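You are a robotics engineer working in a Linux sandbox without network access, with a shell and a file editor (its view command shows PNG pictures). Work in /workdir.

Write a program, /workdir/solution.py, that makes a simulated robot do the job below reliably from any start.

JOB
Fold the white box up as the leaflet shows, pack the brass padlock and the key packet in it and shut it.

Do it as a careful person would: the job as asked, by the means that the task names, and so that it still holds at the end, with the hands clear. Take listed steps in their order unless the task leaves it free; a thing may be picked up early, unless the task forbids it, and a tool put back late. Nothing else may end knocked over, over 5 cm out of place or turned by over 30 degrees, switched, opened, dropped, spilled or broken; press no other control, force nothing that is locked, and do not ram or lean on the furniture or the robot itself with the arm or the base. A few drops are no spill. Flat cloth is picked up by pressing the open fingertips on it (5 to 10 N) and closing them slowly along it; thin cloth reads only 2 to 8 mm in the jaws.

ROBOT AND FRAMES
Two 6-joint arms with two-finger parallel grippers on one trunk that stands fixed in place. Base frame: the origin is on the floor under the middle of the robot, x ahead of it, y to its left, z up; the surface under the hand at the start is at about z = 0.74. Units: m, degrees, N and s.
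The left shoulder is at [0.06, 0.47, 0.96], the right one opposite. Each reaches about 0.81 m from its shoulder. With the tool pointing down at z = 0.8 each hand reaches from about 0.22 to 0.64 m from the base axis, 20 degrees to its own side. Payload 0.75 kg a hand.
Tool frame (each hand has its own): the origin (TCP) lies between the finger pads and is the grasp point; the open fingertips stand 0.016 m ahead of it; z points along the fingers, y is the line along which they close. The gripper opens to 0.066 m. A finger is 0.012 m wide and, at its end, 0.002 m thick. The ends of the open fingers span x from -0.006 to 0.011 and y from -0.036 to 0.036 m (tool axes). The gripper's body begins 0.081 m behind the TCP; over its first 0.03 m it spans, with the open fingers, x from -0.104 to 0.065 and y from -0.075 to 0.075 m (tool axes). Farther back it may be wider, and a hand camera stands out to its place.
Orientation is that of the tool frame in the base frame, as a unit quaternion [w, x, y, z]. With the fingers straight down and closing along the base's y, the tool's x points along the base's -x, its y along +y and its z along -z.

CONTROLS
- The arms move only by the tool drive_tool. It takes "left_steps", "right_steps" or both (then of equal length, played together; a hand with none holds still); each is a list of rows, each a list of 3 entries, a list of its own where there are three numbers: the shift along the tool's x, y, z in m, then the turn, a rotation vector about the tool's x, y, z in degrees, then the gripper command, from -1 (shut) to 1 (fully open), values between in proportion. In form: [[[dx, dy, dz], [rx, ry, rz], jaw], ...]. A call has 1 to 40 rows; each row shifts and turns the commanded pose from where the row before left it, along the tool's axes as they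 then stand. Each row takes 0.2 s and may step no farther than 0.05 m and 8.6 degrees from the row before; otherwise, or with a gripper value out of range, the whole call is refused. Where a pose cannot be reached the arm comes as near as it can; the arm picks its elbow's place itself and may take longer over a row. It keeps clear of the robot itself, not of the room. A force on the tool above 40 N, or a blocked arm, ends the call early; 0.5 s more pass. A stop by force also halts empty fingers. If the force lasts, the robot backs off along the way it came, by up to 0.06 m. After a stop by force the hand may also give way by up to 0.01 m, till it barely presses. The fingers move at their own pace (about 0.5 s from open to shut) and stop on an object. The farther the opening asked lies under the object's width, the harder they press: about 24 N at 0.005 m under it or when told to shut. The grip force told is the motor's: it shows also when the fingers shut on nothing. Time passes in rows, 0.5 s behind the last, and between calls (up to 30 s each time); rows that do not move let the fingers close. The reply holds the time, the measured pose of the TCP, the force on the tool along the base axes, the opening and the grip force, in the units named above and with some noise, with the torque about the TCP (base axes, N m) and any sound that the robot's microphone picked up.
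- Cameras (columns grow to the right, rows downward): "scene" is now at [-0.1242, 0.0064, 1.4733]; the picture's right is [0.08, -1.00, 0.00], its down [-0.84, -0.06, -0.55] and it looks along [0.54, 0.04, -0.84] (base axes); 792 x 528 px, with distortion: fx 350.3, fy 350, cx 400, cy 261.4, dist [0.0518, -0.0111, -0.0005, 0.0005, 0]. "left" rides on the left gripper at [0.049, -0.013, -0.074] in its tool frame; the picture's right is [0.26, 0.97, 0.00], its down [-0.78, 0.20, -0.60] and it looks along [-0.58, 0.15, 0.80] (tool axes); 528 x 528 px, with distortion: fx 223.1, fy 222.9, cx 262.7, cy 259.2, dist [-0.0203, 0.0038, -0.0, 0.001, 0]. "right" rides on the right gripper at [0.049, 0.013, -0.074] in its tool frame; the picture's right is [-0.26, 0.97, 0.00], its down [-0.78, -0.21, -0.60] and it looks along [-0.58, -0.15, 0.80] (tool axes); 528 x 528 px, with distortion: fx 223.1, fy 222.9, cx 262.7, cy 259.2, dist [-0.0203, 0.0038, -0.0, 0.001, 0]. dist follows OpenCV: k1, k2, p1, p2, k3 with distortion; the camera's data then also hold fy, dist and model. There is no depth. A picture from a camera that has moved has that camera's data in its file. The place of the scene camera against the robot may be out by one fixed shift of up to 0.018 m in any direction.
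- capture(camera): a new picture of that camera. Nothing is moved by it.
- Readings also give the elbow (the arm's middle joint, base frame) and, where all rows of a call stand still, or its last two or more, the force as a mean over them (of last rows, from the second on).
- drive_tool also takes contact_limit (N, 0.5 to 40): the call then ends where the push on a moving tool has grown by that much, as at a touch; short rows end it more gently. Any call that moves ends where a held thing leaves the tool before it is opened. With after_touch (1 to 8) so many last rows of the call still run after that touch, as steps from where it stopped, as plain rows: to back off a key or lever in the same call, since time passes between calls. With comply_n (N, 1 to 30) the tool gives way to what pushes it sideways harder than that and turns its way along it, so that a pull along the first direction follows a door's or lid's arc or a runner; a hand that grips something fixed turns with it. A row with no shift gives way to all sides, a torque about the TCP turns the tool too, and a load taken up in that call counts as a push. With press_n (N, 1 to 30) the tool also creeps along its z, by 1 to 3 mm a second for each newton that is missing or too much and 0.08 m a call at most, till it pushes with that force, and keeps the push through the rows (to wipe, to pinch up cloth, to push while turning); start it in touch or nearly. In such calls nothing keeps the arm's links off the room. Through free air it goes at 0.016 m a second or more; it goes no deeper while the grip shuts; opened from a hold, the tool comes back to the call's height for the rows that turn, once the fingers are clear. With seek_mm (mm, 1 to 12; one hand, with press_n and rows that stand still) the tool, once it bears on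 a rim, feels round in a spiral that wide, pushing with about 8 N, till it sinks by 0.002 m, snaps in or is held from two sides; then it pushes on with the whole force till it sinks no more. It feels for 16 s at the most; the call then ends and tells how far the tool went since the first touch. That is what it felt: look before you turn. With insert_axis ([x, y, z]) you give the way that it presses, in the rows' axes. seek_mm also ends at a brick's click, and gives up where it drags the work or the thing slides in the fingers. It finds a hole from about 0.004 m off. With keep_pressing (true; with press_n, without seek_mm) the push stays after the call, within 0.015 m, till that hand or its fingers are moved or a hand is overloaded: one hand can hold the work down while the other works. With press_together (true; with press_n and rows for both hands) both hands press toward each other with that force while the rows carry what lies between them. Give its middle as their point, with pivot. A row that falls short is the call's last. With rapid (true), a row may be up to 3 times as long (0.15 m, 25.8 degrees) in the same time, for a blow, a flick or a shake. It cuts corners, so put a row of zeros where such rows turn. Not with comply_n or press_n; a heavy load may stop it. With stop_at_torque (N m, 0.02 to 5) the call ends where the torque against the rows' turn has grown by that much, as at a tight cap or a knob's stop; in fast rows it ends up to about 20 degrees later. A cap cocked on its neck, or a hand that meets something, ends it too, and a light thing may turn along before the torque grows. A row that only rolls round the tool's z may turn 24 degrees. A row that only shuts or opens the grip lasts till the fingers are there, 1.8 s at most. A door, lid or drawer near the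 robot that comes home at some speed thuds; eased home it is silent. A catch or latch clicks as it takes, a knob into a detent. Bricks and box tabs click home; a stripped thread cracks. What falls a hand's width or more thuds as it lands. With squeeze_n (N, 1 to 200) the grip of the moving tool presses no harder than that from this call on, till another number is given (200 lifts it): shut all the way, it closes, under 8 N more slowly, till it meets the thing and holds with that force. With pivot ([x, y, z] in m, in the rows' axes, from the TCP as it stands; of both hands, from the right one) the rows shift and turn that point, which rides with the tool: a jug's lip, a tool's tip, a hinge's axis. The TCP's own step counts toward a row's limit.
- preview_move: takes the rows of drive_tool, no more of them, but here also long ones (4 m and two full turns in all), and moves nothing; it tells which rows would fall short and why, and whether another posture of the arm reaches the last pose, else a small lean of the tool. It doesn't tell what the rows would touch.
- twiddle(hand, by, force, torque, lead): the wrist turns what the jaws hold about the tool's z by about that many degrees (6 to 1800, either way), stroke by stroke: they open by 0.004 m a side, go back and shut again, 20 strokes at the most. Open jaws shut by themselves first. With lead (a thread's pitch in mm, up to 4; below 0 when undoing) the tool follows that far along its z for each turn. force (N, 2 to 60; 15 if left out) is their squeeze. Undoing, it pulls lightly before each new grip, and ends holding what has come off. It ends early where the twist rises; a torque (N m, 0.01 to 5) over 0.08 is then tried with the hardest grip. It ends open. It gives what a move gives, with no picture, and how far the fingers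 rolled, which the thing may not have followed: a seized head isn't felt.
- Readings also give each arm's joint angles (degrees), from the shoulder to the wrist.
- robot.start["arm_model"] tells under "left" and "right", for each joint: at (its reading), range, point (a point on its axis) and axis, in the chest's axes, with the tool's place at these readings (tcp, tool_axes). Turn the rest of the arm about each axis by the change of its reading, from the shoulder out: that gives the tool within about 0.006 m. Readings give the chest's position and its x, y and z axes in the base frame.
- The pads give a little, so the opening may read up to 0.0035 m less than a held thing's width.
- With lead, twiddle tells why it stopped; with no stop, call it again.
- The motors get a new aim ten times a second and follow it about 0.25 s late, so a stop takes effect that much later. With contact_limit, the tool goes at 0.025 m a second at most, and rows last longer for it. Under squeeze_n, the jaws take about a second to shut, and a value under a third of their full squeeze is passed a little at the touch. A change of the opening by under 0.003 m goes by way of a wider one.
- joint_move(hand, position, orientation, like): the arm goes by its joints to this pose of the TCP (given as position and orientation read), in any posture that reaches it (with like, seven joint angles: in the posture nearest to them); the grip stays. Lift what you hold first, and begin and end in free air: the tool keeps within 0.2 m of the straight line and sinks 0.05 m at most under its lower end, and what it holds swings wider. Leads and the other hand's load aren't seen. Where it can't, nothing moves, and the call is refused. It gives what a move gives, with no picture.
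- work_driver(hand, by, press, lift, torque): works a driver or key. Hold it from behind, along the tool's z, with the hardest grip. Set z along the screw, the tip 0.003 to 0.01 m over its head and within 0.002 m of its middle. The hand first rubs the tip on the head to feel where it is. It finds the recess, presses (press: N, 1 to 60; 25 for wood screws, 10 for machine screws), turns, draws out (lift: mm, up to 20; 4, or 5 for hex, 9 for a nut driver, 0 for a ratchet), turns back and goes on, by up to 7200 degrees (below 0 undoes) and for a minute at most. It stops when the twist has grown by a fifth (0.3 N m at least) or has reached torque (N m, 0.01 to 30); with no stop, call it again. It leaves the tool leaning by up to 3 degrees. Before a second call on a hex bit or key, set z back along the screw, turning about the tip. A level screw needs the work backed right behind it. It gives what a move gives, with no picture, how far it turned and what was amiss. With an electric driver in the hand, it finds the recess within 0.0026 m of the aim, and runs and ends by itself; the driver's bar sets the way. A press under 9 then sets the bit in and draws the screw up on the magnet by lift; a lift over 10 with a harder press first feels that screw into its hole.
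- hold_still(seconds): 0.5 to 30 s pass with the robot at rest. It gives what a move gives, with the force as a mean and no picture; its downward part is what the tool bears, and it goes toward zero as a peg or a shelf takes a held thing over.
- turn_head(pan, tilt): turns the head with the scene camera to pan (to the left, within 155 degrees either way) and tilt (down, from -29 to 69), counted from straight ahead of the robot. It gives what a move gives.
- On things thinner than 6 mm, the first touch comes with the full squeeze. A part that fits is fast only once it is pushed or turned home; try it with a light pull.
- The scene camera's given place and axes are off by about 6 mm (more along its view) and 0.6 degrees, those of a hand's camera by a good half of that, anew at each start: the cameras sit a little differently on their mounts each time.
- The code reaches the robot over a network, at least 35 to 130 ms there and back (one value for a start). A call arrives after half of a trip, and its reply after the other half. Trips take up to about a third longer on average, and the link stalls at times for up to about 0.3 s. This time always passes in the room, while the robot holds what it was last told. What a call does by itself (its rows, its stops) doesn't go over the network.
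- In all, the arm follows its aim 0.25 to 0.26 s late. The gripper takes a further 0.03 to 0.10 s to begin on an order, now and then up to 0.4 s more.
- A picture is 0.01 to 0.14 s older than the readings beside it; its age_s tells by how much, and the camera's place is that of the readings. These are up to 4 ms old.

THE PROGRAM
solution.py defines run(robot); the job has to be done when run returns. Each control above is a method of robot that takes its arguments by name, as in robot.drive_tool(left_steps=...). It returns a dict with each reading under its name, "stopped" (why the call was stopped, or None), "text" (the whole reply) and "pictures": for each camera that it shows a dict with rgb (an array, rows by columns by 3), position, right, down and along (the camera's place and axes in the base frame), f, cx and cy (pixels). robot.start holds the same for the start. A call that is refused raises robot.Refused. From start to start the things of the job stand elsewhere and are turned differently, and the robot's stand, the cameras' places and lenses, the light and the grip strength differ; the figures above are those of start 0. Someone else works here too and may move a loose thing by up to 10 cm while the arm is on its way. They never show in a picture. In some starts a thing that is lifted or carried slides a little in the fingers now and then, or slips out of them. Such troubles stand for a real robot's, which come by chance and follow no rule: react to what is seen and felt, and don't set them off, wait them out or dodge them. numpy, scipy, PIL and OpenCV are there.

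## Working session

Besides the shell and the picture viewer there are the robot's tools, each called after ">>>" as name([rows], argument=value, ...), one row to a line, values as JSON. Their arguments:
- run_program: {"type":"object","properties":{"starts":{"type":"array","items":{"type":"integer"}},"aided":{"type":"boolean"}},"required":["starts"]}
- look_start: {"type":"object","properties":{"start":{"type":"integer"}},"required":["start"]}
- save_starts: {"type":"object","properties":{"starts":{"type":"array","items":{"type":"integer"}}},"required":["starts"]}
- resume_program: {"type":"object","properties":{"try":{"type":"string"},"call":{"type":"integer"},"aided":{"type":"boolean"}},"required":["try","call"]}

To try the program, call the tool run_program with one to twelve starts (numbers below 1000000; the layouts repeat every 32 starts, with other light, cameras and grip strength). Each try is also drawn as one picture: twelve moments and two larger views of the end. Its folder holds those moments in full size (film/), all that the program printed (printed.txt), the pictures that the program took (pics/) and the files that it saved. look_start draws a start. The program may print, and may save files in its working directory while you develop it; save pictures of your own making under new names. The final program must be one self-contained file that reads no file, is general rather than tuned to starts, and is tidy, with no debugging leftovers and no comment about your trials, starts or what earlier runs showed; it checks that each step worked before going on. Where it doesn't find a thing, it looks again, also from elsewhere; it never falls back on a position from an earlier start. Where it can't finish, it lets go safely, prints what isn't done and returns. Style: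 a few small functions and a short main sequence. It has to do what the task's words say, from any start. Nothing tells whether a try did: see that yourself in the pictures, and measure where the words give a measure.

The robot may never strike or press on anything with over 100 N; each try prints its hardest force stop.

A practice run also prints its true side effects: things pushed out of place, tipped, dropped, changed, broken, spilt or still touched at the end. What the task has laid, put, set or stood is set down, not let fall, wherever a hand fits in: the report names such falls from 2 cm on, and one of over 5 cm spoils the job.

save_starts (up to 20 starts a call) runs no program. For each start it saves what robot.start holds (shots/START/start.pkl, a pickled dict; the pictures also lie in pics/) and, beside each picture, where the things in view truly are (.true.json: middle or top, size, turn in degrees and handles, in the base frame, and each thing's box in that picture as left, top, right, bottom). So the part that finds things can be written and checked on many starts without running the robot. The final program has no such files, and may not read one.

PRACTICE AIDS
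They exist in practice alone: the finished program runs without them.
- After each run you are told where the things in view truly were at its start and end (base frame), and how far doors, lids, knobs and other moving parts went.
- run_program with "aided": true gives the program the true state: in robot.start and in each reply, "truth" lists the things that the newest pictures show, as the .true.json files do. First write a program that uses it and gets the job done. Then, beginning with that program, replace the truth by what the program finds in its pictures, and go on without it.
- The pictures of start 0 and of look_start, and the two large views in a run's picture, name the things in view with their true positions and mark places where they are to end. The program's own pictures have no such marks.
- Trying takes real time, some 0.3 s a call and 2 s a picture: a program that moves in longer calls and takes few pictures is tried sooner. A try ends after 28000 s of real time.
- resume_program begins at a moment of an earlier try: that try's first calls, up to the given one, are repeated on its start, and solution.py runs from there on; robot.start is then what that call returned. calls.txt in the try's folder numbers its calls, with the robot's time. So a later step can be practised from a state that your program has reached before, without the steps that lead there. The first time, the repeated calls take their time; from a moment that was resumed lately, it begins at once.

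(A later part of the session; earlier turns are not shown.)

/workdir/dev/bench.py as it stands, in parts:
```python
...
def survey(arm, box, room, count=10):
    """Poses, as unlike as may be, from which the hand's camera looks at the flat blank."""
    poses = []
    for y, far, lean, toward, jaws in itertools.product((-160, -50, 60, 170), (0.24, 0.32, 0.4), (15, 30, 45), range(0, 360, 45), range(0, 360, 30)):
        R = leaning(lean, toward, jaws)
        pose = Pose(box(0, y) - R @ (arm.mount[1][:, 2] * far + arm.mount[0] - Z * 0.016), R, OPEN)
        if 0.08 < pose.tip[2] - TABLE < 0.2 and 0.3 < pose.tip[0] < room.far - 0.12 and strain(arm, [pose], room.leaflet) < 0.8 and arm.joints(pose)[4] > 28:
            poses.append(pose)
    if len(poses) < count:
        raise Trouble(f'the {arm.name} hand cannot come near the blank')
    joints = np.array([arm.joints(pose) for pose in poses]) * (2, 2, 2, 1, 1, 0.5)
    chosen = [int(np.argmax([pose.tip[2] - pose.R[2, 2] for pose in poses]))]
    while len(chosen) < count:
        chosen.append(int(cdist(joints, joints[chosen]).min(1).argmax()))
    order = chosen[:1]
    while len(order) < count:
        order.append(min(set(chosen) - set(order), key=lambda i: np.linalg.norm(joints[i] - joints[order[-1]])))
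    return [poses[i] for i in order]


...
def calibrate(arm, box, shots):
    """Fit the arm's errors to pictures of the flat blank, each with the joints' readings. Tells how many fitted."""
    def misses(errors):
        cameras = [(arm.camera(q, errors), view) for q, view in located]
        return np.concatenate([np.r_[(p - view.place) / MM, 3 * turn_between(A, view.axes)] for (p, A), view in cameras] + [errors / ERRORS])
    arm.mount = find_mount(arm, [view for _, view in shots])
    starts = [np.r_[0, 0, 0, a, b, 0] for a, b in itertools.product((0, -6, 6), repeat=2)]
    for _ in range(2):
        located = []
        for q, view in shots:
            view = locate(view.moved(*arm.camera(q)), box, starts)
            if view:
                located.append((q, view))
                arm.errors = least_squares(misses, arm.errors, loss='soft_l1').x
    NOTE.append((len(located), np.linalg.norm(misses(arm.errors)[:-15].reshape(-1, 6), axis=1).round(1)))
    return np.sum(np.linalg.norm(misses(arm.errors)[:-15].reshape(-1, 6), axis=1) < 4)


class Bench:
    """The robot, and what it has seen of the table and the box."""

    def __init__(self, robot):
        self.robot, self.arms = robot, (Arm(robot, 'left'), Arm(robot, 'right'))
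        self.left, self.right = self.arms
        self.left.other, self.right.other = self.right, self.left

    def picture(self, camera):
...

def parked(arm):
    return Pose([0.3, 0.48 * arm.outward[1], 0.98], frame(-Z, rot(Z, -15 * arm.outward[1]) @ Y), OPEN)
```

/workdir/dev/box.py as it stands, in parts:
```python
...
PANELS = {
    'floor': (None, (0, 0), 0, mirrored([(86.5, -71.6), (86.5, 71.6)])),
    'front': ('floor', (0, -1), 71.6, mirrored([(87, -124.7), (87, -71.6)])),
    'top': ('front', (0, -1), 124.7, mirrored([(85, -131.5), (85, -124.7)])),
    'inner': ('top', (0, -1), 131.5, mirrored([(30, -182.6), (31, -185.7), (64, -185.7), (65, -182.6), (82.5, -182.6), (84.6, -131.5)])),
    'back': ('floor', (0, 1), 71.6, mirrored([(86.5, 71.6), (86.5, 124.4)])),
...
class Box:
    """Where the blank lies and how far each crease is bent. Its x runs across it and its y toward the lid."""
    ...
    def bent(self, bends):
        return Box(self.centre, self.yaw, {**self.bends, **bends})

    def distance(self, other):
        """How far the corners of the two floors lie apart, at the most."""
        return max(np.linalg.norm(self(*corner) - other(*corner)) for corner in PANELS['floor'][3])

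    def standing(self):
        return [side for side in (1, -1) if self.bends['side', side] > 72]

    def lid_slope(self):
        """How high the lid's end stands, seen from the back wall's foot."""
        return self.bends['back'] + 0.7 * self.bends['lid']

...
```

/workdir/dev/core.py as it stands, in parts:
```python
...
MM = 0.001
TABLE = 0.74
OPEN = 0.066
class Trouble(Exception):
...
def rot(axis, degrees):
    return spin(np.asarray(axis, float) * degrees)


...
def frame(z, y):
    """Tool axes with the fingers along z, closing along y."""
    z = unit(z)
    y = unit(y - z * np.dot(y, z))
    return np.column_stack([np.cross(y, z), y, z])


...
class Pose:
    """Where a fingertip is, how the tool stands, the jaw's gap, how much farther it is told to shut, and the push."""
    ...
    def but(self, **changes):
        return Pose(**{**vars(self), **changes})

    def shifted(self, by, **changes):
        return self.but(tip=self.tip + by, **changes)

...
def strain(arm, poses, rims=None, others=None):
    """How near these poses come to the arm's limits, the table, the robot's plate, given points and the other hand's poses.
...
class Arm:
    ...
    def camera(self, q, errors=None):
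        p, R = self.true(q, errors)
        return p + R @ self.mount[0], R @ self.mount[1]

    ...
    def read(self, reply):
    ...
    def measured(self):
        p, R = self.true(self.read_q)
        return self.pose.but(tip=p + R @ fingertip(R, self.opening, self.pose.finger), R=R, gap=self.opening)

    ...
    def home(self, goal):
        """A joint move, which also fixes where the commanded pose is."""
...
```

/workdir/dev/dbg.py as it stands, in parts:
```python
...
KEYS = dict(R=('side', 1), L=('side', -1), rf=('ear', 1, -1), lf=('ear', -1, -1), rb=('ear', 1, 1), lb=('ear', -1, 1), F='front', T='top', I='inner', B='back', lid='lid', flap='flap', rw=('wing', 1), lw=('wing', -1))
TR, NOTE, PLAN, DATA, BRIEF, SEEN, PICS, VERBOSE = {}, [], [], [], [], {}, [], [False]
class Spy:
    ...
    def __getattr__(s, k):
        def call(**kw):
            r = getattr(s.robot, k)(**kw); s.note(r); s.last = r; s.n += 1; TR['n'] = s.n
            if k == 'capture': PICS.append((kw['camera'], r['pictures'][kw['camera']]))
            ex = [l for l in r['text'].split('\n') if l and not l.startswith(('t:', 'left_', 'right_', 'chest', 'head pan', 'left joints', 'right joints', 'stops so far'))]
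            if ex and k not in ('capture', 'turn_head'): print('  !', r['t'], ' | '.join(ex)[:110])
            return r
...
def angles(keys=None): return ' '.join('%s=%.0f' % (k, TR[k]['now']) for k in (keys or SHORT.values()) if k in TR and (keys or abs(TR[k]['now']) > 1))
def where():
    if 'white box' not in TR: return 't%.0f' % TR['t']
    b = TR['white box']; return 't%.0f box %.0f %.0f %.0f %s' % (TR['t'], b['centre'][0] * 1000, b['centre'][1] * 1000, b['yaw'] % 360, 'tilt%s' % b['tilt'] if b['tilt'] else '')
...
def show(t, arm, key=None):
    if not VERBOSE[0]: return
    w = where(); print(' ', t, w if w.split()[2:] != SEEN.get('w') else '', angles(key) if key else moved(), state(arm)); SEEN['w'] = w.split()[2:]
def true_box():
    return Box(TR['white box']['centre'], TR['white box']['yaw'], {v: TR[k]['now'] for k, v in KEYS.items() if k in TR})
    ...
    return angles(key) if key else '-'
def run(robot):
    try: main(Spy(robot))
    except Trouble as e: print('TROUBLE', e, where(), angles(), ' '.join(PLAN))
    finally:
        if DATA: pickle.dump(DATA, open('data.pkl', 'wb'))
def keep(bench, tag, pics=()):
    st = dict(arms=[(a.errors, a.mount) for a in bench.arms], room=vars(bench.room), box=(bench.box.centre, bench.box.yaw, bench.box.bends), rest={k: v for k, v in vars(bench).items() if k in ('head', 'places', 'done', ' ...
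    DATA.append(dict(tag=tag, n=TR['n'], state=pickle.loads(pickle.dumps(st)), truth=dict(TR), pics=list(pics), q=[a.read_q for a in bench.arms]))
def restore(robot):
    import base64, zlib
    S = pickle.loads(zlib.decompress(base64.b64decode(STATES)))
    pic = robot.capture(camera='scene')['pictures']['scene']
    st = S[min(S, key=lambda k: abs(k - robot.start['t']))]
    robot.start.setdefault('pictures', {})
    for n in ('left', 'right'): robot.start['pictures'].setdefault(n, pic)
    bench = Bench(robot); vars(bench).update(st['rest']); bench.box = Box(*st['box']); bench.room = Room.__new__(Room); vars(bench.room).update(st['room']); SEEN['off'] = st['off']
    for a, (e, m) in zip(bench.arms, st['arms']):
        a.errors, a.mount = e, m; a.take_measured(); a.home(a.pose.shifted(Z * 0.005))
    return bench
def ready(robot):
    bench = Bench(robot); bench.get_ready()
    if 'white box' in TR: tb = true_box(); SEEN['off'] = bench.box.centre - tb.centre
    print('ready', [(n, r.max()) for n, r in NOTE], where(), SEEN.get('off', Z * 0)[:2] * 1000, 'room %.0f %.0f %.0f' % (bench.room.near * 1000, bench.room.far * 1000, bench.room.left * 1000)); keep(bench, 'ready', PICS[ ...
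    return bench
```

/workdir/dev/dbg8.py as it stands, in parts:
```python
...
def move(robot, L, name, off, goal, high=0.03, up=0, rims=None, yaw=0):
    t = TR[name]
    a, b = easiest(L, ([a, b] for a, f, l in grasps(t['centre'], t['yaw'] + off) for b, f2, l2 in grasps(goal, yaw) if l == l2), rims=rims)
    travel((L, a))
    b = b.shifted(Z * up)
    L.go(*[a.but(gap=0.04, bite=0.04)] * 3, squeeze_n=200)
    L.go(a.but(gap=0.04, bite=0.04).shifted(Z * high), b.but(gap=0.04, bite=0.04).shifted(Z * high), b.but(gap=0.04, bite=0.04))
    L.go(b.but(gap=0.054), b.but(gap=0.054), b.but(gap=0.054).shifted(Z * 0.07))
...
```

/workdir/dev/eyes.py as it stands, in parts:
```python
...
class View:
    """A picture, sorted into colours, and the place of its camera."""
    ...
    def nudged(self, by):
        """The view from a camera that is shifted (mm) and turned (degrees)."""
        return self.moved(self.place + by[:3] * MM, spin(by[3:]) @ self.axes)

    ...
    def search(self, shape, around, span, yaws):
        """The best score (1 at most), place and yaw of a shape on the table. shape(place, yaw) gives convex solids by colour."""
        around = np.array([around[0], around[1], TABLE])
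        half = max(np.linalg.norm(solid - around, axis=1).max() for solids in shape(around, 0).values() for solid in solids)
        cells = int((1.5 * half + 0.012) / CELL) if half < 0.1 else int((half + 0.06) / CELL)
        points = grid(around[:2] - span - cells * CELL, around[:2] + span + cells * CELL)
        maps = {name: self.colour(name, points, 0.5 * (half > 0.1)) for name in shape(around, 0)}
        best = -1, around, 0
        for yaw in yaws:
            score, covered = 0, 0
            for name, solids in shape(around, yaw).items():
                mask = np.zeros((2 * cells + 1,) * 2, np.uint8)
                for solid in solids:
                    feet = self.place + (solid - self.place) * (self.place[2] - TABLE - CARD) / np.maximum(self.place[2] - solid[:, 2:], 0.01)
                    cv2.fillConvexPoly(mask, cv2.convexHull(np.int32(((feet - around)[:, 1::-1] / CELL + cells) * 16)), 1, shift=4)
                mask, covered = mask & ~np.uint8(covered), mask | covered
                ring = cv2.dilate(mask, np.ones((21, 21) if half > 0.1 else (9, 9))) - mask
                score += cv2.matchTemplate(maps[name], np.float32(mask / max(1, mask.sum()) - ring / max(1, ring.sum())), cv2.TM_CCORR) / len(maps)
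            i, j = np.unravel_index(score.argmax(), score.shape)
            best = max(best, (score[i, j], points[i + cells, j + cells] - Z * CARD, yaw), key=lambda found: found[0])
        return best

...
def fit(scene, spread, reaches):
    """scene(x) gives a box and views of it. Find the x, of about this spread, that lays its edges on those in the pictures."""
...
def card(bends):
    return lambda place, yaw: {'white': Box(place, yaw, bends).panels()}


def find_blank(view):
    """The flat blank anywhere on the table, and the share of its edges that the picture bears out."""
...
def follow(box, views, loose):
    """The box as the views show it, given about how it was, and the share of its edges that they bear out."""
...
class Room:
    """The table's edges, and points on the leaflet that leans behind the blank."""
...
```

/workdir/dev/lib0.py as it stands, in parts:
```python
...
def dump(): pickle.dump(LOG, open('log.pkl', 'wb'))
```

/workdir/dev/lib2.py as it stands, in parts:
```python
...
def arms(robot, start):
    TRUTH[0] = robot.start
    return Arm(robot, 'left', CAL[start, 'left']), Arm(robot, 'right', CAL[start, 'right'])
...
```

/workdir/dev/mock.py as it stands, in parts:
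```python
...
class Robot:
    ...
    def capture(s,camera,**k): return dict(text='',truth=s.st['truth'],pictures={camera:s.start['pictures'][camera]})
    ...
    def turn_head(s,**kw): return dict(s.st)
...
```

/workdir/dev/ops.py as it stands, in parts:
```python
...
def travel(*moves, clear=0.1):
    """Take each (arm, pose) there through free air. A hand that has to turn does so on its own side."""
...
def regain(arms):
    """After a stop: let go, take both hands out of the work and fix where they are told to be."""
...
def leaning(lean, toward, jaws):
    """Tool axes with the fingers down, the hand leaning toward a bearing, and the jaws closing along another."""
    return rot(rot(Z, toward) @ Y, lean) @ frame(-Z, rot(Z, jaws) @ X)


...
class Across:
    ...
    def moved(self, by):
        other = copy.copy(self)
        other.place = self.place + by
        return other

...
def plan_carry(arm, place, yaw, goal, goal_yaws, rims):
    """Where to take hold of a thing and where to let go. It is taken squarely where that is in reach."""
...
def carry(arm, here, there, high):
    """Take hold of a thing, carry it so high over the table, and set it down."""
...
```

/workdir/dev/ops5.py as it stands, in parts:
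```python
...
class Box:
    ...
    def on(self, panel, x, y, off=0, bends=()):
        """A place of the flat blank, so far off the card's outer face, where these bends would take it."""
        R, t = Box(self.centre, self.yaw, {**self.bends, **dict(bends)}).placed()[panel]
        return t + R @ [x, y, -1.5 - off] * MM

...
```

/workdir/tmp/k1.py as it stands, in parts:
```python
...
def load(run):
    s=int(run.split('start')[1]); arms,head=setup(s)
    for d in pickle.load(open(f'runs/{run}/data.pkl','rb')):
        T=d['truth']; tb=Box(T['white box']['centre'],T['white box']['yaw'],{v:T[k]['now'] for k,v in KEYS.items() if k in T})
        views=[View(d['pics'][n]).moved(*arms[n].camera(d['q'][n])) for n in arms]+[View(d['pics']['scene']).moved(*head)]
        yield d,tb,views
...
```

```bash
cd /workdir && python3 - <<'E'
s=open('/workdir/dev/bench.py').read()
i=s.index('class Bench:')
s=s[:i].replace("    NOTE.append((len(located), np.linalg.norm(misses(arm.errors)[:-15].reshape(-1, 6), axis=1).round(1)))\n","    NOTE.append((len(located), np.linalg.norm(misses(arm.errors)[:-15].reshape(-1, 6), axis=1).round(1)))  #dbg\n")
s=s.replace(" and strain(arm, [pose], room.leaflet) < 0.8"," and strain(arm, [pose]) < 0.8")
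s+='''def parked(arm):
    return Pose([0.3, 0.48 * arm.outward[1], 0.98], frame(-Z, rot(Z, -15 * arm.outward[1]) @ Y), OPEN)


class Bench:
    """The robot, and what it has seen of the table and the box."""

    def __init__(self, robot):
        self.robot, self.arms = robot, (Arm(robot, 'left'), Arm(robot, 'right'))
        self.arms[0].other, self.arms[1].other = self.arms[::-1]

    def picture(self, camera):
        return View(self.robot.capture(camera=camera)['pictures'][camera])

    def overview(self):
        return self.picture('scene').moved(*self.head)

    def close_view(self, arm):
        return self.picture(arm.name).moved(*arm.camera(arm.read_q))

    def take_in(self, view):
        """Note the room round the flat blank, and which hand is at the blank's front and which at its lid."""
        self.room = Room(view, self.box)
        self.front_arm, self.lid_arm = self.arms if self.box.y[1] < 0 else self.arms[::-1]
        for arm in self.arms:
            arm.leaflet = self.room.leaflet

    def find_flat(self):
        for pan, tilt in ((0, 55), (-20, 50), (20, 50), (0, 42)):
            self.robot.turn_head(pan=pan, tilt=tilt)
            view = self.picture('scene')
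            support, self.box = find_blank(view)
            if support > 0.75:
                return view
        raise Trouble('the flat blank is not to be seen')

    def take_survey(self, arm):
        shots = []
        for pose in survey(arm, self.box, self.room):
            if self.attempt(travel, (arm, pose), clear=0.13):
                shots.append((arm.read_q, self.picture(arm.name)))
        travel((arm, parked(arm)), clear=0.13)
        return shots

    def get_ready(self):
        """Find the blank, and learn from it how far the arms' readings and the cameras are out."""
        for arm in self.arms:
            arm.home(parked(arm))
        for _ in range(3):
            self.take_in(self.find_flat())
            shots = [self.take_survey(arm) for arm in self.arms]
            view = self.picture('scene')
            if find_blank(view)[1].distance(self.box) < 0.003 and all(calibrate(arm, self.box, own) >= 6 for arm, own in zip(self.arms, shots)):
                break
        else:
            raise Trouble('the hands could not be located by their cameras')
        shift = np.mean([arm.errors[12:14] for arm in self.arms], 0)
        for arm in self.arms:
            arm.errors[12:14] -= shift
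            arm.pose = arm.measured().but(gap=OPEN)
        self.box, view = self.box.moved([*-shift, 0]), view.nudged(np.r_[-shift, 0, 0, 0, 0])
        view = view.nudged(fit(lambda x: (self.box, [view.nudged(x)]), (15, 15, 15, 0.7, 0.7, 0.7), (6, 4, 3, 2, 2)))
        self.head = view.place, view.axes
        self.take_in(view)

    def attempt(self, move, *args, **options):
        """Whether a move went through. Where it did not, the hands are taken clear."""
        try:
            move(*args, **options)
            return True
        except Trouble as why:
            log('  TROUBLE', move.__name__, str(why)[:90], where(), moved())  #dbg
            regain(self.arms)
            return False

    def viewing(self, arm, box):
        """A pose from which the hand's camera looks at the box, or at its lid while that is being worked on."""
        at = box(0, 120 * (box.bends['front'] > 80 and box.lid_slope() < 15))
        off = 0.3 if arm is self.lid_arm and 15 <= box.lid_slope() < 135 else 0.1
        place = np.clip(at[0] + 0.02, 0.33, min(0.44, self.room.far - 0.12)) * X + max(at @ arm.outward + off, -0.02) * arm.outward
        return Pose(place + Z * (TABLE + 0.16), leaning(30, 90 * arm.outward[1], 90 - 90 * arm.outward[1]), OPEN)

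    def look(self, guess=None, loose=()):
        """See where the box is and how it is bent. The loose bends may be quite other than guessed."""
        guess = guess or self.box
        for farther in (0, 0.05, 0.15):
            self.attempt(travel, *((arm, self.viewing(arm, guess).shifted(arm.outward * farther)) for arm in self.arms))
            self.views = [self.overview()] + [self.close_view(arm) for arm in self.arms]
            support, box = follow(guess, self.views, loose)
            if support < 0.72 or box.distance(guess) > 0.02:
                _, place, yaw = self.views[0].search(card(box.bends), guess.centre, 0.16, guess.yaw + np.arange(-45, 46, 3))
                support, box = max((support, box), follow(Box(place, yaw, guess.bends), self.views, loose), key=lambda found: found[0])
            looked(self, support, box)  #dbg
            if support > 0.6:
                self.box = box
                return
            loose = list(PANELS)[1:]
        raise Trouble('the box cannot be made out')

    def bring(self, low, high, across):
        """Get the box square to the robot, between these distances ahead and so far toward the front wall's hand."""
        for _ in range(7):
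            box = self.box
            yaw = 180 * round(box.yaw / 180) if box.standing() else box.yaw
            goal = Box((np.clip(box.centre[0], low + 0.008, high - 0.008), across * self.front_arm.outward[1]), yaw, box.bends)
            if low <= box.centre[0] <= high and abs(box.yaw - yaw) < 4 and abs(box.centre[1] - goal.centre[1]) < (0.015 if box.standing() else 0.03):
                return
            if box.standing():
                self.look(goal if self.attempt(slide, self.arms, box, goal) else box)
            else:
                self.attempt(drag, self.lid_arm, box, goal)
                self.look(box.moved([*(goal.centre - box.centre)[:2] / MM * 0.7, 0]))
        raise Trouble('the box would not slide to its place')

    def find(self, thing, around=None):
        """The place and the turn of a thing on the table or in the box."""
        room = self.room
        for spot in (None, *itertools.product((0.33, 0.45), (0.3, 0.1, -0.1, -0.3))):
            if spot:
                arm = self.arms[spot[1] < 0]
                self.attempt(travel, (arm, parked(arm).but(tip=[*spot, 0.96])), (arm.other, parked(arm.other)), clear=0.2)
            view = self.close_view(arm) if spot else self.overview()
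            score, place, yaw = view.search(thing, (room.near + 0.22, (room.left + room.right) / 2),
                                            np.array([0.26, (room.left - room.right) / 2 + 0.03]), range(0, 360, 10))
            found(thing, score, place, yaw)  #dbg
            if score > 0.4:
                return place, yaw
        raise Trouble(f'the {thing.__name__} is not to be seen')
'''
open('/workdir/dev/bench.py','w').write(s)
s=open('/workdir/dev/eyes.py').read()
s=s.replace("cv2.TM_CCORR) / len(maps)","cv2.TM_CCORR) * (1 if len(maps) == 1 else 0.3 if name == 'white' else 0.7)")
open('/workdir/dev/eyes.py','w').write(s)
E
cat > dev/job.py <<'E'


# ---------------------------------------------------------------- the job

def fetch(bench, arm, thing, place, yaw, goal, goal_yaws, high):
    """Carry a thing to the goal, unless a last look from over it shows that it has gone."""
    rims = bench.box.rims()
    here, _ = plan_carry(arm, place, yaw, goal, goal_yaws, rims)
    travel((arm, here.shifted(Z * 0.075)))
    score, place, yaw = bench.close_view(arm).search(thing, place, 0.025, yaw + np.r_[-15:16:3, 75:106:3])
    found(thing, score, place, yaw)  #dbg
    if score > 0.4:
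        here, there = plan_carry(arm, place, yaw, goal, goal_yaws, rims)
        travel((arm, here.shifted(Z * 0.03)), clear=0.05)
        carry(arm, here, there, high)


def put_aside(bench, thing, other):
    """Lay a thing clear of the folding, beyond the box's front. Out of that hand's reach, the other hands it over on the blank."""
    arm, room = bench.front_arm, bench.room
    across = min(0.28, (room.left if arm.outward[1] > 0 else -room.right) - 0.03)
    first = max(0.29, room.near + 0.05)
    for _ in range(6):
        bench.attempt(travel, *((each, parked(each)) for each in bench.arms))
        (place, yaw), taken = bench.find(thing), bench.find(other)[0]
        if abs(place @ arm.outward - across) < 0.02 and first - 0.02 < place[0] < first + 0.22:
            return
        bench.look_over()
        if place @ arm.outward > -0.06:
            spots = [x * X + across * arm.outward + TABLE * Z for x in first + np.arange(0, 0.21, 0.02)]
            goal = min(spots, key=lambda spot: abs(spot[0] - place[0]) + 9 * max(0, 0.11 - np.linalg.norm(spot - taken)) + 9 * max(0, 0.06 - abs(spot[0] - 0.39)))
            bench.attempt(fetch, bench, arm, thing, place, yaw, goal, (90, 270), 0.028)
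        else:
            goal = min((bench.box(x, y, 3) for x in (-40, 0, 40) for y in (-140, 150, 180, 210)), key=lambda spot: np.linalg.norm(spot[:2] - (0.35, 0)))
            bench.attempt(fetch, bench, arm.other, thing, place, yaw, goal, (0, 180), 0.028)
    raise Trouble(f'the {thing.__name__} could not be laid aside')


def station(bench, edge=0):
    """From where to where ahead the box may stand for work on its near (-1) or far (1) edge, or on its ends."""
    near, far = bench.room.near, bench.room.far
    if edge < 0:
        return max(0.395, near + 0.153) + np.array([0, 0.03])
    return min(max(0.395, near + (0.085 if edge else 0.11)), far - (0.18 if edge else 0.145)) - np.array([0.025, 0])


def fold(bench, name, hoped, least, where, move, arm, *args, also=()):
    """Work on a panel until it is seen to stay bent. Each time round a little less will do."""
    for tries in range(5):
        bench.bring(*where)
        log(move.__name__, name)  #dbg
        through = bench.attempt(move, arm, bench.box, *args)
        bench.look(bench.box.bent({name: hoped} if through else {}), (name, *also))
        if bench.box.bends[name] >= least - 2 * tries:
            return
    raise Trouble(f'the panel {name} would not stay folded')


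def edge_of(box, side):
    return np.sign(box.x[0] * side)


def fold_tray(bench):
    """The sides up, their ears in, and the front wall rolled over the ears."""
    box, room = bench.box, bench.room
    across = max(-0.025, 0.31 - (room.left if bench.lid_arm.outward[1] > 0 else -room.right))
    across = -0.025 if across < -0.025 else across
    for side in sorted((1, -1), key=lambda side: abs(station(bench, edge_of(box, side))[0] - box.centre[0])):
        if bench.box.bends['side', side] > 80: continue  #dbg
        fold(bench, ('side', side), 90, 86, (*station(bench, edge_of(box, side)), across), raise_side, bench.lid_arm, side,
             also=[('ear', side, end) for end in (1, -1)])
    for side, end in itertools.product((1, -1), repeat=2):
        if bench.box.bends['ear', side, end] > 80: continue  #dbg
        fold(bench, ('ear', side, end), 91, 86, (*station(bench), across), fold_ear, bench.lid_arm if end > 0 else bench.front_arm, side, end)
    if bench.box.bends['front'] > 80: return  #dbg
    for _ in range(1):
        bench.bring(*station(bench), across)
        log('front')  #dbg
        bench.attempt(roll_front, bench.front_arm, bench.box)
        if bench.front_arm.clicks:
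            return bench.look(bench.box.bent({'front': 90, 'top': 88, 'inner': 92}), ['front'])
        bench.look(bench.box.bent({'front': 50, 'top': 70, 'inner': 25}), ['front', 'top', 'inner'])
    raise Trouble('the front wall\'s tabs would not click home')


def fold_lid(bench):
    """The wings and the flap creased against the table, and the back wall raised with the lid."""
    for side in (1, -1):
        if bench.box.bends['wing', side] > 80: continue  #dbg
        fold(bench, ('wing', side), 92, 86, (*station(bench, edge_of(bench.box, side)), 0.08), crease_wing, bench.lid_arm, side)
    if bench.box.bends['flap'] < 50:  #dbgif
        fold(bench, 'flap', 60, 54, (*station(bench), 0.08), crease_flap, bench.lid_arm)
    if bench.box.bends['back'] < 25:  #dbgif
        fold(bench, 'back', 37, 28, (*station(bench), 0.03), raise_lid, bench.lid_arm, also=['lid'])


def inside(box, place):
    return np.all(np.abs((place - box.centre) @ box.R)[:2] < (0.075, 0.055))


def pack(bench, thing, x):
    for _ in range(5):
        place, yaw = bench.find(thing)
        if inside(bench.box, place):
            return
        bench.attempt(fetch, bench, bench.front_arm, thing, place, yaw, bench.box(x, 0, 3), bench.box.yaw + np.array([0, 180]), 0.072)
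        bench.look()
    raise Trouble(f'the {thing.__name__} could not be packed')


def shut(bench):
    for _ in range(1):
        bench.bring(*station(bench), 0.03)
        log('shut')  #dbg
        bench.attempt(shut_lid, bench.lid_arm, bench.box)
        bench.look(bench.box.bent({'back': 88, 'lid': 92, 'flap': 86}), ['back', 'lid'])
        if bench.box.bends['back'] > 82 and bench.box.bends['lid'] > 84:
            return
    raise Trouble('the lid would not stay shut')


def job(bench):
    if not bench.box.standing():  #dbgif
        put_aside(bench, padlock, packet)
        put_aside(bench, packet, padlock)
        bench.look()
    fold_tray(bench)
    fold_lid(bench)
    pack(bench, padlock, -32)
    pack(bench, packet, 32)
    shut(bench)
E
python3 - <<'E'
s=open('/workdir/dev/bench.py').read()
s=s.replace('''    def bring(self''','''    def look_over(self):
        """See from afar where the flat blank is."""
        self.box = find_blank(self.overview())[1]

    def bring(self''')
open('/workdir/dev/bench.py','w').write(s)
s=open('/workdir/dev/job.py').read()
s=s.replace("    across = -0.025 if across < -0.025 else across\n","")
open('/workdir/dev/job.py','w').write(s)
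s=open('/workdir/dev/dbg.py').read()
s=s.replace("if ex and k not in ('capture', 'turn_head'): print(","if ex and k not in ('capture', 'turn_head'): log(")
s=s.replace("w = where(); print(' ', t,","w = where(); log(' ', t,").replace("VERBOSE = {}, [], [], [], [], {}, [], [False]","VERBOSE = {}, [], [], [], [], {}, [], [True]")
s=s.replace("    print('ready',","    log('ready',")
i=s.index('def run(robot):'); j=s.index('def keep(')
s=s[:i]+s[j:]+'''LINES = []
def log(*a):
    if BRIEF: LINES.append('  ' + ' '.join(BRIEF)); BRIEF.clear()
    LINES.append(' '.join(map(str, a)))
def looked(bench, support, box):
    o = 'look#%d %.2f %s' % (TR['n'], support, where())
    if 'white box' in TR:
        tb = true_box(); d = (box.centre - tb.centre - SEEN['off'])[:2] * 1000
        o += ' d%s %.1f ' % (d.round().astype(int), (box.yaw - tb.yaw + 180) % 360 - 180)
        o += ' '.join('%s=%.0f(%+.0f)' % (k, tb.bends[v], box.bends[v] - tb.bends[v]) for k, v in KEYS.items() if k in TR and (abs(box.bends[v] - tb.bends[v]) > 5 or abs(tb.bends[v] - SEEN.get('L' + k, 0)) > 2))
        SEEN.update({'L' + k: tb.bends[v] for k, v in KEYS.items()}); moved()
    else:
        o += ' %s %.0f ' % ((box.centre[:2] * 1000).round(), box.yaw % 360) + ' '.join('%s=%.0f' % (k, box.bends[v]) for k, v in KEYS.items() if abs(box.bends[v] - bench.box.bends[v]) > 3)
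    log(o, ' '.join(p for p in PLAN if float(p[1:5]) > 0.85)); PLAN.clear()
    old, bench.box = bench.box, box; keep(bench, 'look'); bench.box = old
def found(thing, score, place, yaw):
    n, off, dy = {'padlock': ('brass padlock', 0, -16), 'packet': ('key packet', 90, 0)}[thing.__name__]; o = '  found %s %.2f %s %.0f' % (thing.__name__, score, (place[:2] * 1000).round().astype(int), yaw % 360)
    if n in TR: t = TR[n]; c = t['centre'] + rot(Z, t['yaw']) @ Y * dy * MM + SEEN['off']; o += ' d%s %.0f' % (((place - c)[:2] * 1000).round().astype(int), (yaw - t['yaw'] - off + 90) % 180 - 90)
    log(o)
def run(robot):
    import traceback
    try: main(Spy(robot)); log('END', where(), angles())
    except Trouble as e: log('FAILED', e, where(), angles(), ' '.join(PLAN))
    except Exception: log(traceback.format_exc()); log('CRASH', where())
    finally:
        pickle.dump(DATA, open('data.pkl', 'wb')); open('log.txt', 'w').write('\\n'.join(LINES) + '\\n'); print(LINES[-1][:200])
'''
s=s.replace("vars(bench.room).update(st['room']);","vars(bench.room).update(st['room']); bench.front_arm, bench.lid_arm = bench.arms if bench.box.y[1] < 0 else bench.arms[::-1];")
s=s.replace("a.errors, a.mount = e, m;","a.errors, a.mount, a.leaflet = e, m, bench.room.leaflet;")
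s=s.replace("keep(bench, 'ready', PICS[-1:])","keep(bench, 'ready')").replace("            if k == 'capture': PICS.append((kw['camera'], r['pictures'][kw['camera']]))\n","")
s=s.replace("pics=list(pics), q=","q=")
open('/workdir/dev/dbg.py','w').write(s)
E
cat > mk.sh <<'E'
#!/bin/sh
cd /workdir; cat dev/core.py dev/box.py dev/eyes.py dev/ops.py dev/bench.py dev/job.py dev/calib.py dev/dbg.py "$@" > solution.py
E
cat > dev/all.py <<'E'
def main(robot):
    job(restore(robot) if robot.start['t'] > 1 else ready(robot))
E
./mk.sh dev/all.py; python3 -m py_compile solution.py; cat runs/073_start6/pics/004_scene.json | head -c 0; ls runs/073_start6/pics | head -30
```

```text
000_left.json
000_left.png
000_right.json
000_right.png
000_scene.json
000_scene.png
004_scene.json
004_scene.png
007_left.json
007_left.png
009_left.json
009_left.png
012_left.json
012_left.png
014_left.json
014_left.png
017_left.json
017_left.png
019_left.json
019_left.png
022_left.json
022_left.png
024_left.json
024_left.png
027_left.json
027_left.png
029_left.json
029_left.png
033_right.json
033_right.png
```

```bash
cd /workdir && cat > dev/mock.py <<'E'
import sys, pickle, json, os, copy, time
import numpy as np
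from scipy.spatial.transform import Rotation as Rot
from scipy.spatial.distance import cdist
from multiprocessing import Pool
q2R=lambda q:Rot.from_quat(np.roll(q,-1)).as_matrix()
ROOMS=pickle.load(open('/workdir/tmp/rooms.pkl','rb'))
def one(S):
    G={}; exec(open('/workdir/solution.py').read(),G); Box,Pose,Z=G['Box'],G['Pose'],G['Z']
    class W: pass
    W.box=Box(*ROOMS[S]['box']); T=ROOMS[S]['T']; W.op='start'; W.worst={}; W.t=0
    W.things={'padlock':[np.r_[(T['brass padlock']['centre']+G['rot'](Z,T['brass padlock']['yaw'])@[0,-.016,0])[:2],.74],T['brass padlock']['yaw']],'packet':[np.r_[T['key packet']['centre'][:2],.74],T['key packet']['yaw']+90]}
    room=G['Room'].__new__(G['Room']); vars(room).update(ROOMS[S]['room']); room.right=room.left-0.95
    room.leaflet=np.array([[room.far+.35*h,y,.74+h] for h in np.arange(0,.27,.02) for y in np.arange(room.left-.56,room.left-.2,.015)])
    def note(k,v,lim):
        if v<lim and v<W.worst.get((W.op,k),9e9): W.worst[W.op,k]=v
    class Robot:
        class Refused(Exception): pass
        def __init__(s):
            s.start=pickle.load(open(f'/workdir/shots/{S}/start.pkl','rb'))
            s.st={k:v for k,v in s.start.items() if k!='pictures'}; s.st['text']=''; s.st['stopped']=None
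            s.P={n:(np.array(s.st[n+'_position']),q2R(s.st[n+'_orientation'])) for n in('left','right')}
        def drive_tool(s,**kw):
            N=max(len(kw.get(n+'_steps',[])) for n in s.P); W.t+=N*.2+.6; rims=W.box.rims()
            for i in range(N):
                B={}
                for n in s.P:
                    p,R=s.P[n]
                    if n+'_steps' in kw:
                        d,w,j=kw[n+'_steps'][i]
                        assert np.linalg.norm(d)<=0.05*(3 if kw.get('rapid') else 1) and np.linalg.norm(w)<=8.6*(3 if kw.get('rapid') else 1) and abs(j)<=1,(d,w,j,W.op)
                        p=p+R@d; R=R@Rot.from_rotvec(w,degrees=True).as_matrix(); s.P[n]=p,R; s.st[n+'_opening']=(j+1)*0.033
                    b=B[n]=np.c_[p+G['BALLS'][:,:3]@R.T,G['BALLS'][:,3]]
                    if n+'_steps' in kw:
                        q=G['ik'](n,p,R); k=n[0]
                        if q is None: note(k+' REACH',-1,0); continue
                        s.st[n+'_joint angles']=np.insert(q*G['JOINT_SIGN'][n],2,0).tolist()
                        m=np.minimum(q-G['LOWEST'],G['HIGHEST']-q); note(k+' joint%d'%(m.argmin()+1),m.min(),0); note(k+' reach',580-1000*np.linalg.norm(p-R[:,2]*.2-G['SHOULDER'][n]),5)
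                        note(k+' plate',1000*(np.maximum(b[:,0]-.175,b[:,2]-.845)-b[:,3]).min(),6); note(k+' leaflet',1000*(cdist(b[:,:3],room.leaflet)-b[:,3:]).min(),6)
                        note(k+' table',1000*(b[:-1,2]-b[:-1,3]-.74).min(),0)
                        if W.op not in ('raise_lid','shut_lid'): note(k+' rims',1000*(cdist(b[:-1,:3],rims)-b[:-1,3:]).min(),3)
                note('hands',1000*(cdist(B['left'][:,:3],B['right'][:,:3])-B['left'][:,3:]-B['right'][:,3]).min(),8)
            for n,(p,R) in s.P.items(): s.st[n+'_position']=p.tolist(); s.st[n+'_orientation']=np.roll(Rot.from_matrix(R).as_quat(),1).tolist()
            return dict(s.st)
        def joint_move(s,hand,position,orientation,like=None):
            s.P[hand]=np.array(position),q2R(orientation)
            return s.drive_tool(**{hand+'_steps':[[[0,0,0],[0,0,0],min(1,s.st[hand+'_opening']/0.033-1)]]})
        def hold_still(s,seconds): W.t+=seconds; return dict(s.st)
        def turn_head(s,**kw): return dict(s.st)
    A=G['Arm']; _read=A.read
    def read(a,r):
        _read(a,r)
        if hasattr(a,'pose'): a.opening=a.pose.gap; a.grip=0
    A.read=read; A.measured=lambda a:a.pose if hasattr(a,'q') and not a.adrift else a.pose.but(tip=a.read_pose[0]+a.read_pose[1]@G['fingertip'](a.read_pose[1],a.opening,a.pose.finger),R=a.read_pose[1])
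    class V:
        def search(s,thing,*a): return (1,*W.things[thing.__name__])
    Bn=G['Bench']; Bn.overview=Bn.close_view=Bn.picture=lambda *a:V(); Bn.look_over=lambda b:None
    G['follow']=lambda *a:(1,W.box); G['looked']=G['found']=lambda *a:None; G['show']=lambda *a:None; G['moved']=lambda:''; G['where']=lambda:''; G['state']=lambda a:''
    V.search=lambda s,thing,*a:(1,*W.things[thing.__name__]) if thing.__name__ in W.things else (1,W.box.centre,W.box.yaw)
    def wrap(name,after=None,label=None):
        f=G[name]
        def g(*a,**k):
            W.op=name+(label(*a) if label else ''); o=f(*a,**k)
            if after: after(*a)
            W.op='after '+W.op; return o
        g.__name__=name; G[name]=g
    def setb(b): W.box=W.box.bent(b)
    def slid(arms,box,goal): W.box=Box(goal.centre,goal.yaw,W.box.bends)
    def dragged(arm,box,goal): by=goal.centre-box.centre; by*=min(1.2,.12/np.linalg.norm(by))*.75; W.box=box.moved([*by[:2]*1000,0])
    def fetched(b,arm,thing,place,yaw,goal,yaws,high): W.things[thing.__name__]=[np.r_[goal[:2],.74],yaws[0]]
    def rolled(a,b): setb(dict(front=90,top=88,inner=92)); a.clicks=2
    wrap('slide',slid); wrap('drag',dragged); wrap('fetch',fetched,lambda *a:a[2].__name__[2:4]+('P' if a[-1]>.05 else '')); wrap('roll_front',rolled)
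    wrap('raise_side',lambda a,b,s:setb({('side',s):90,('ear',s,1):-18,('ear',s,-1):-18}),lambda a,b,s:'NF'[int(b.x[0]*s>0)]); wrap('fold_ear',lambda a,b,s,e:setb({('ear',s,e):90}),lambda a,b,s,e:'NF'[int(b.x[0]*s>0)]+'fb'[e>0])
    wrap('crease_wing',lambda a,b,s:setb({('wing',s):92}),lambda a,b,s:'NF'[int(b.x[0]*s>0)]); wrap('crease_flap',lambda *k:setb(dict(flap=60))); wrap('raise_lid',lambda *k:setb(dict(back=37,lid=3))); wrap('shut_lid',lambda *k:setb(dict(back=88,lid=92)))
    G['TR']['t']=0
    b=Bn(Robot()); b.box,b.room=W.box,room; b.front_arm,b.lid_arm=b.arms if b.box.y[1]<0 else b.arms[::-1]; out='ok'
    try:
        for a in b.arms: a.leaflet=room.leaflet; a.home(G['parked'](a))
        W.op='survey'
        for a in b.arms: b.take_survey(a)
        G['job'](b)
    except G['Trouble'] as e: out='FAILED %s %s'%(W.op,e)
    tr=[l for l in G['LINES'] if 'TROUBLE' in l]
    return '%2d %s t%.0f %s %s'%(S,out,W.t,'; '.join('%s %s %.0f'%(*k,v) for k,v in W.worst.items()),tr[:2] if tr else '')
if __name__=='__main__':
    with Pool(2) as p:
        for o in p.imap(one,list(map(int,sys.argv[1:])) or range(32)): print(o,flush=True)
E
export OMP_NUM_THREADS=1 OPENBLAS_NUM_THREADS=1; time python3 dev/mock.py 23 6 10 4
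```

```text
23 ok t587 survey l joint6 -1; survey r joint6 -6; raise_sideN l rims -2; raise_sideN l table -1; roll_front hands 6; crease_wingN l joint6 -0; crease_wingN l rims -16; crease_wingN l table -8; after crease_wingN l joint6 -0; crease_wingF l rims -4; crease_flap l rims -10 
 6 ok t625 survey l joint5 -6; survey r joint6 -10; raise_sideN l rims -11; raise_sideN l table -11; raise_sideF r reach -13; raise_sideF r joint2 -0; fold_earFb l reach -2; after fold_earFb l reach -2; roll_front hands 5; crease_wingN l joint5 -6; crease_wingN l reach -12; crease_wingN l joint2 -4; crease_wingN l table -12; crease_wingN l rims -8; after crease_wingN l reach -10; after crease_wingN l joint5 -6; crease_wingF l rims -6; crease_wingF l table -1; crease_flap l rims -21; crease_flap l table -3 
10 FAILED raise_sideF the panel ('side', 1) would not stay folded t200 raise_sideF l reach 1 ["  TROUBLE raise_side a pose is out of the left arm's reach  ", "  TROUBLE raise_side a pose is out of the left arm's reach  "]
 4 FAILED raise_sideF the panel ('side', -1) would not stay folded t187 survey l joint6 -4; drag hands 3; after drag hands -22; raise_sideF r reach -25; raise_sideF r joint2 -9; raise_sideF r REACH -1 ["  TROUBLE raise_side a pose is out of the right arm's reach  ", "  TROUBLE travel a pose is out of the right arm's reach  "]
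real	0m24.817s
user	0m43.499s
sys	0m0.460s
```

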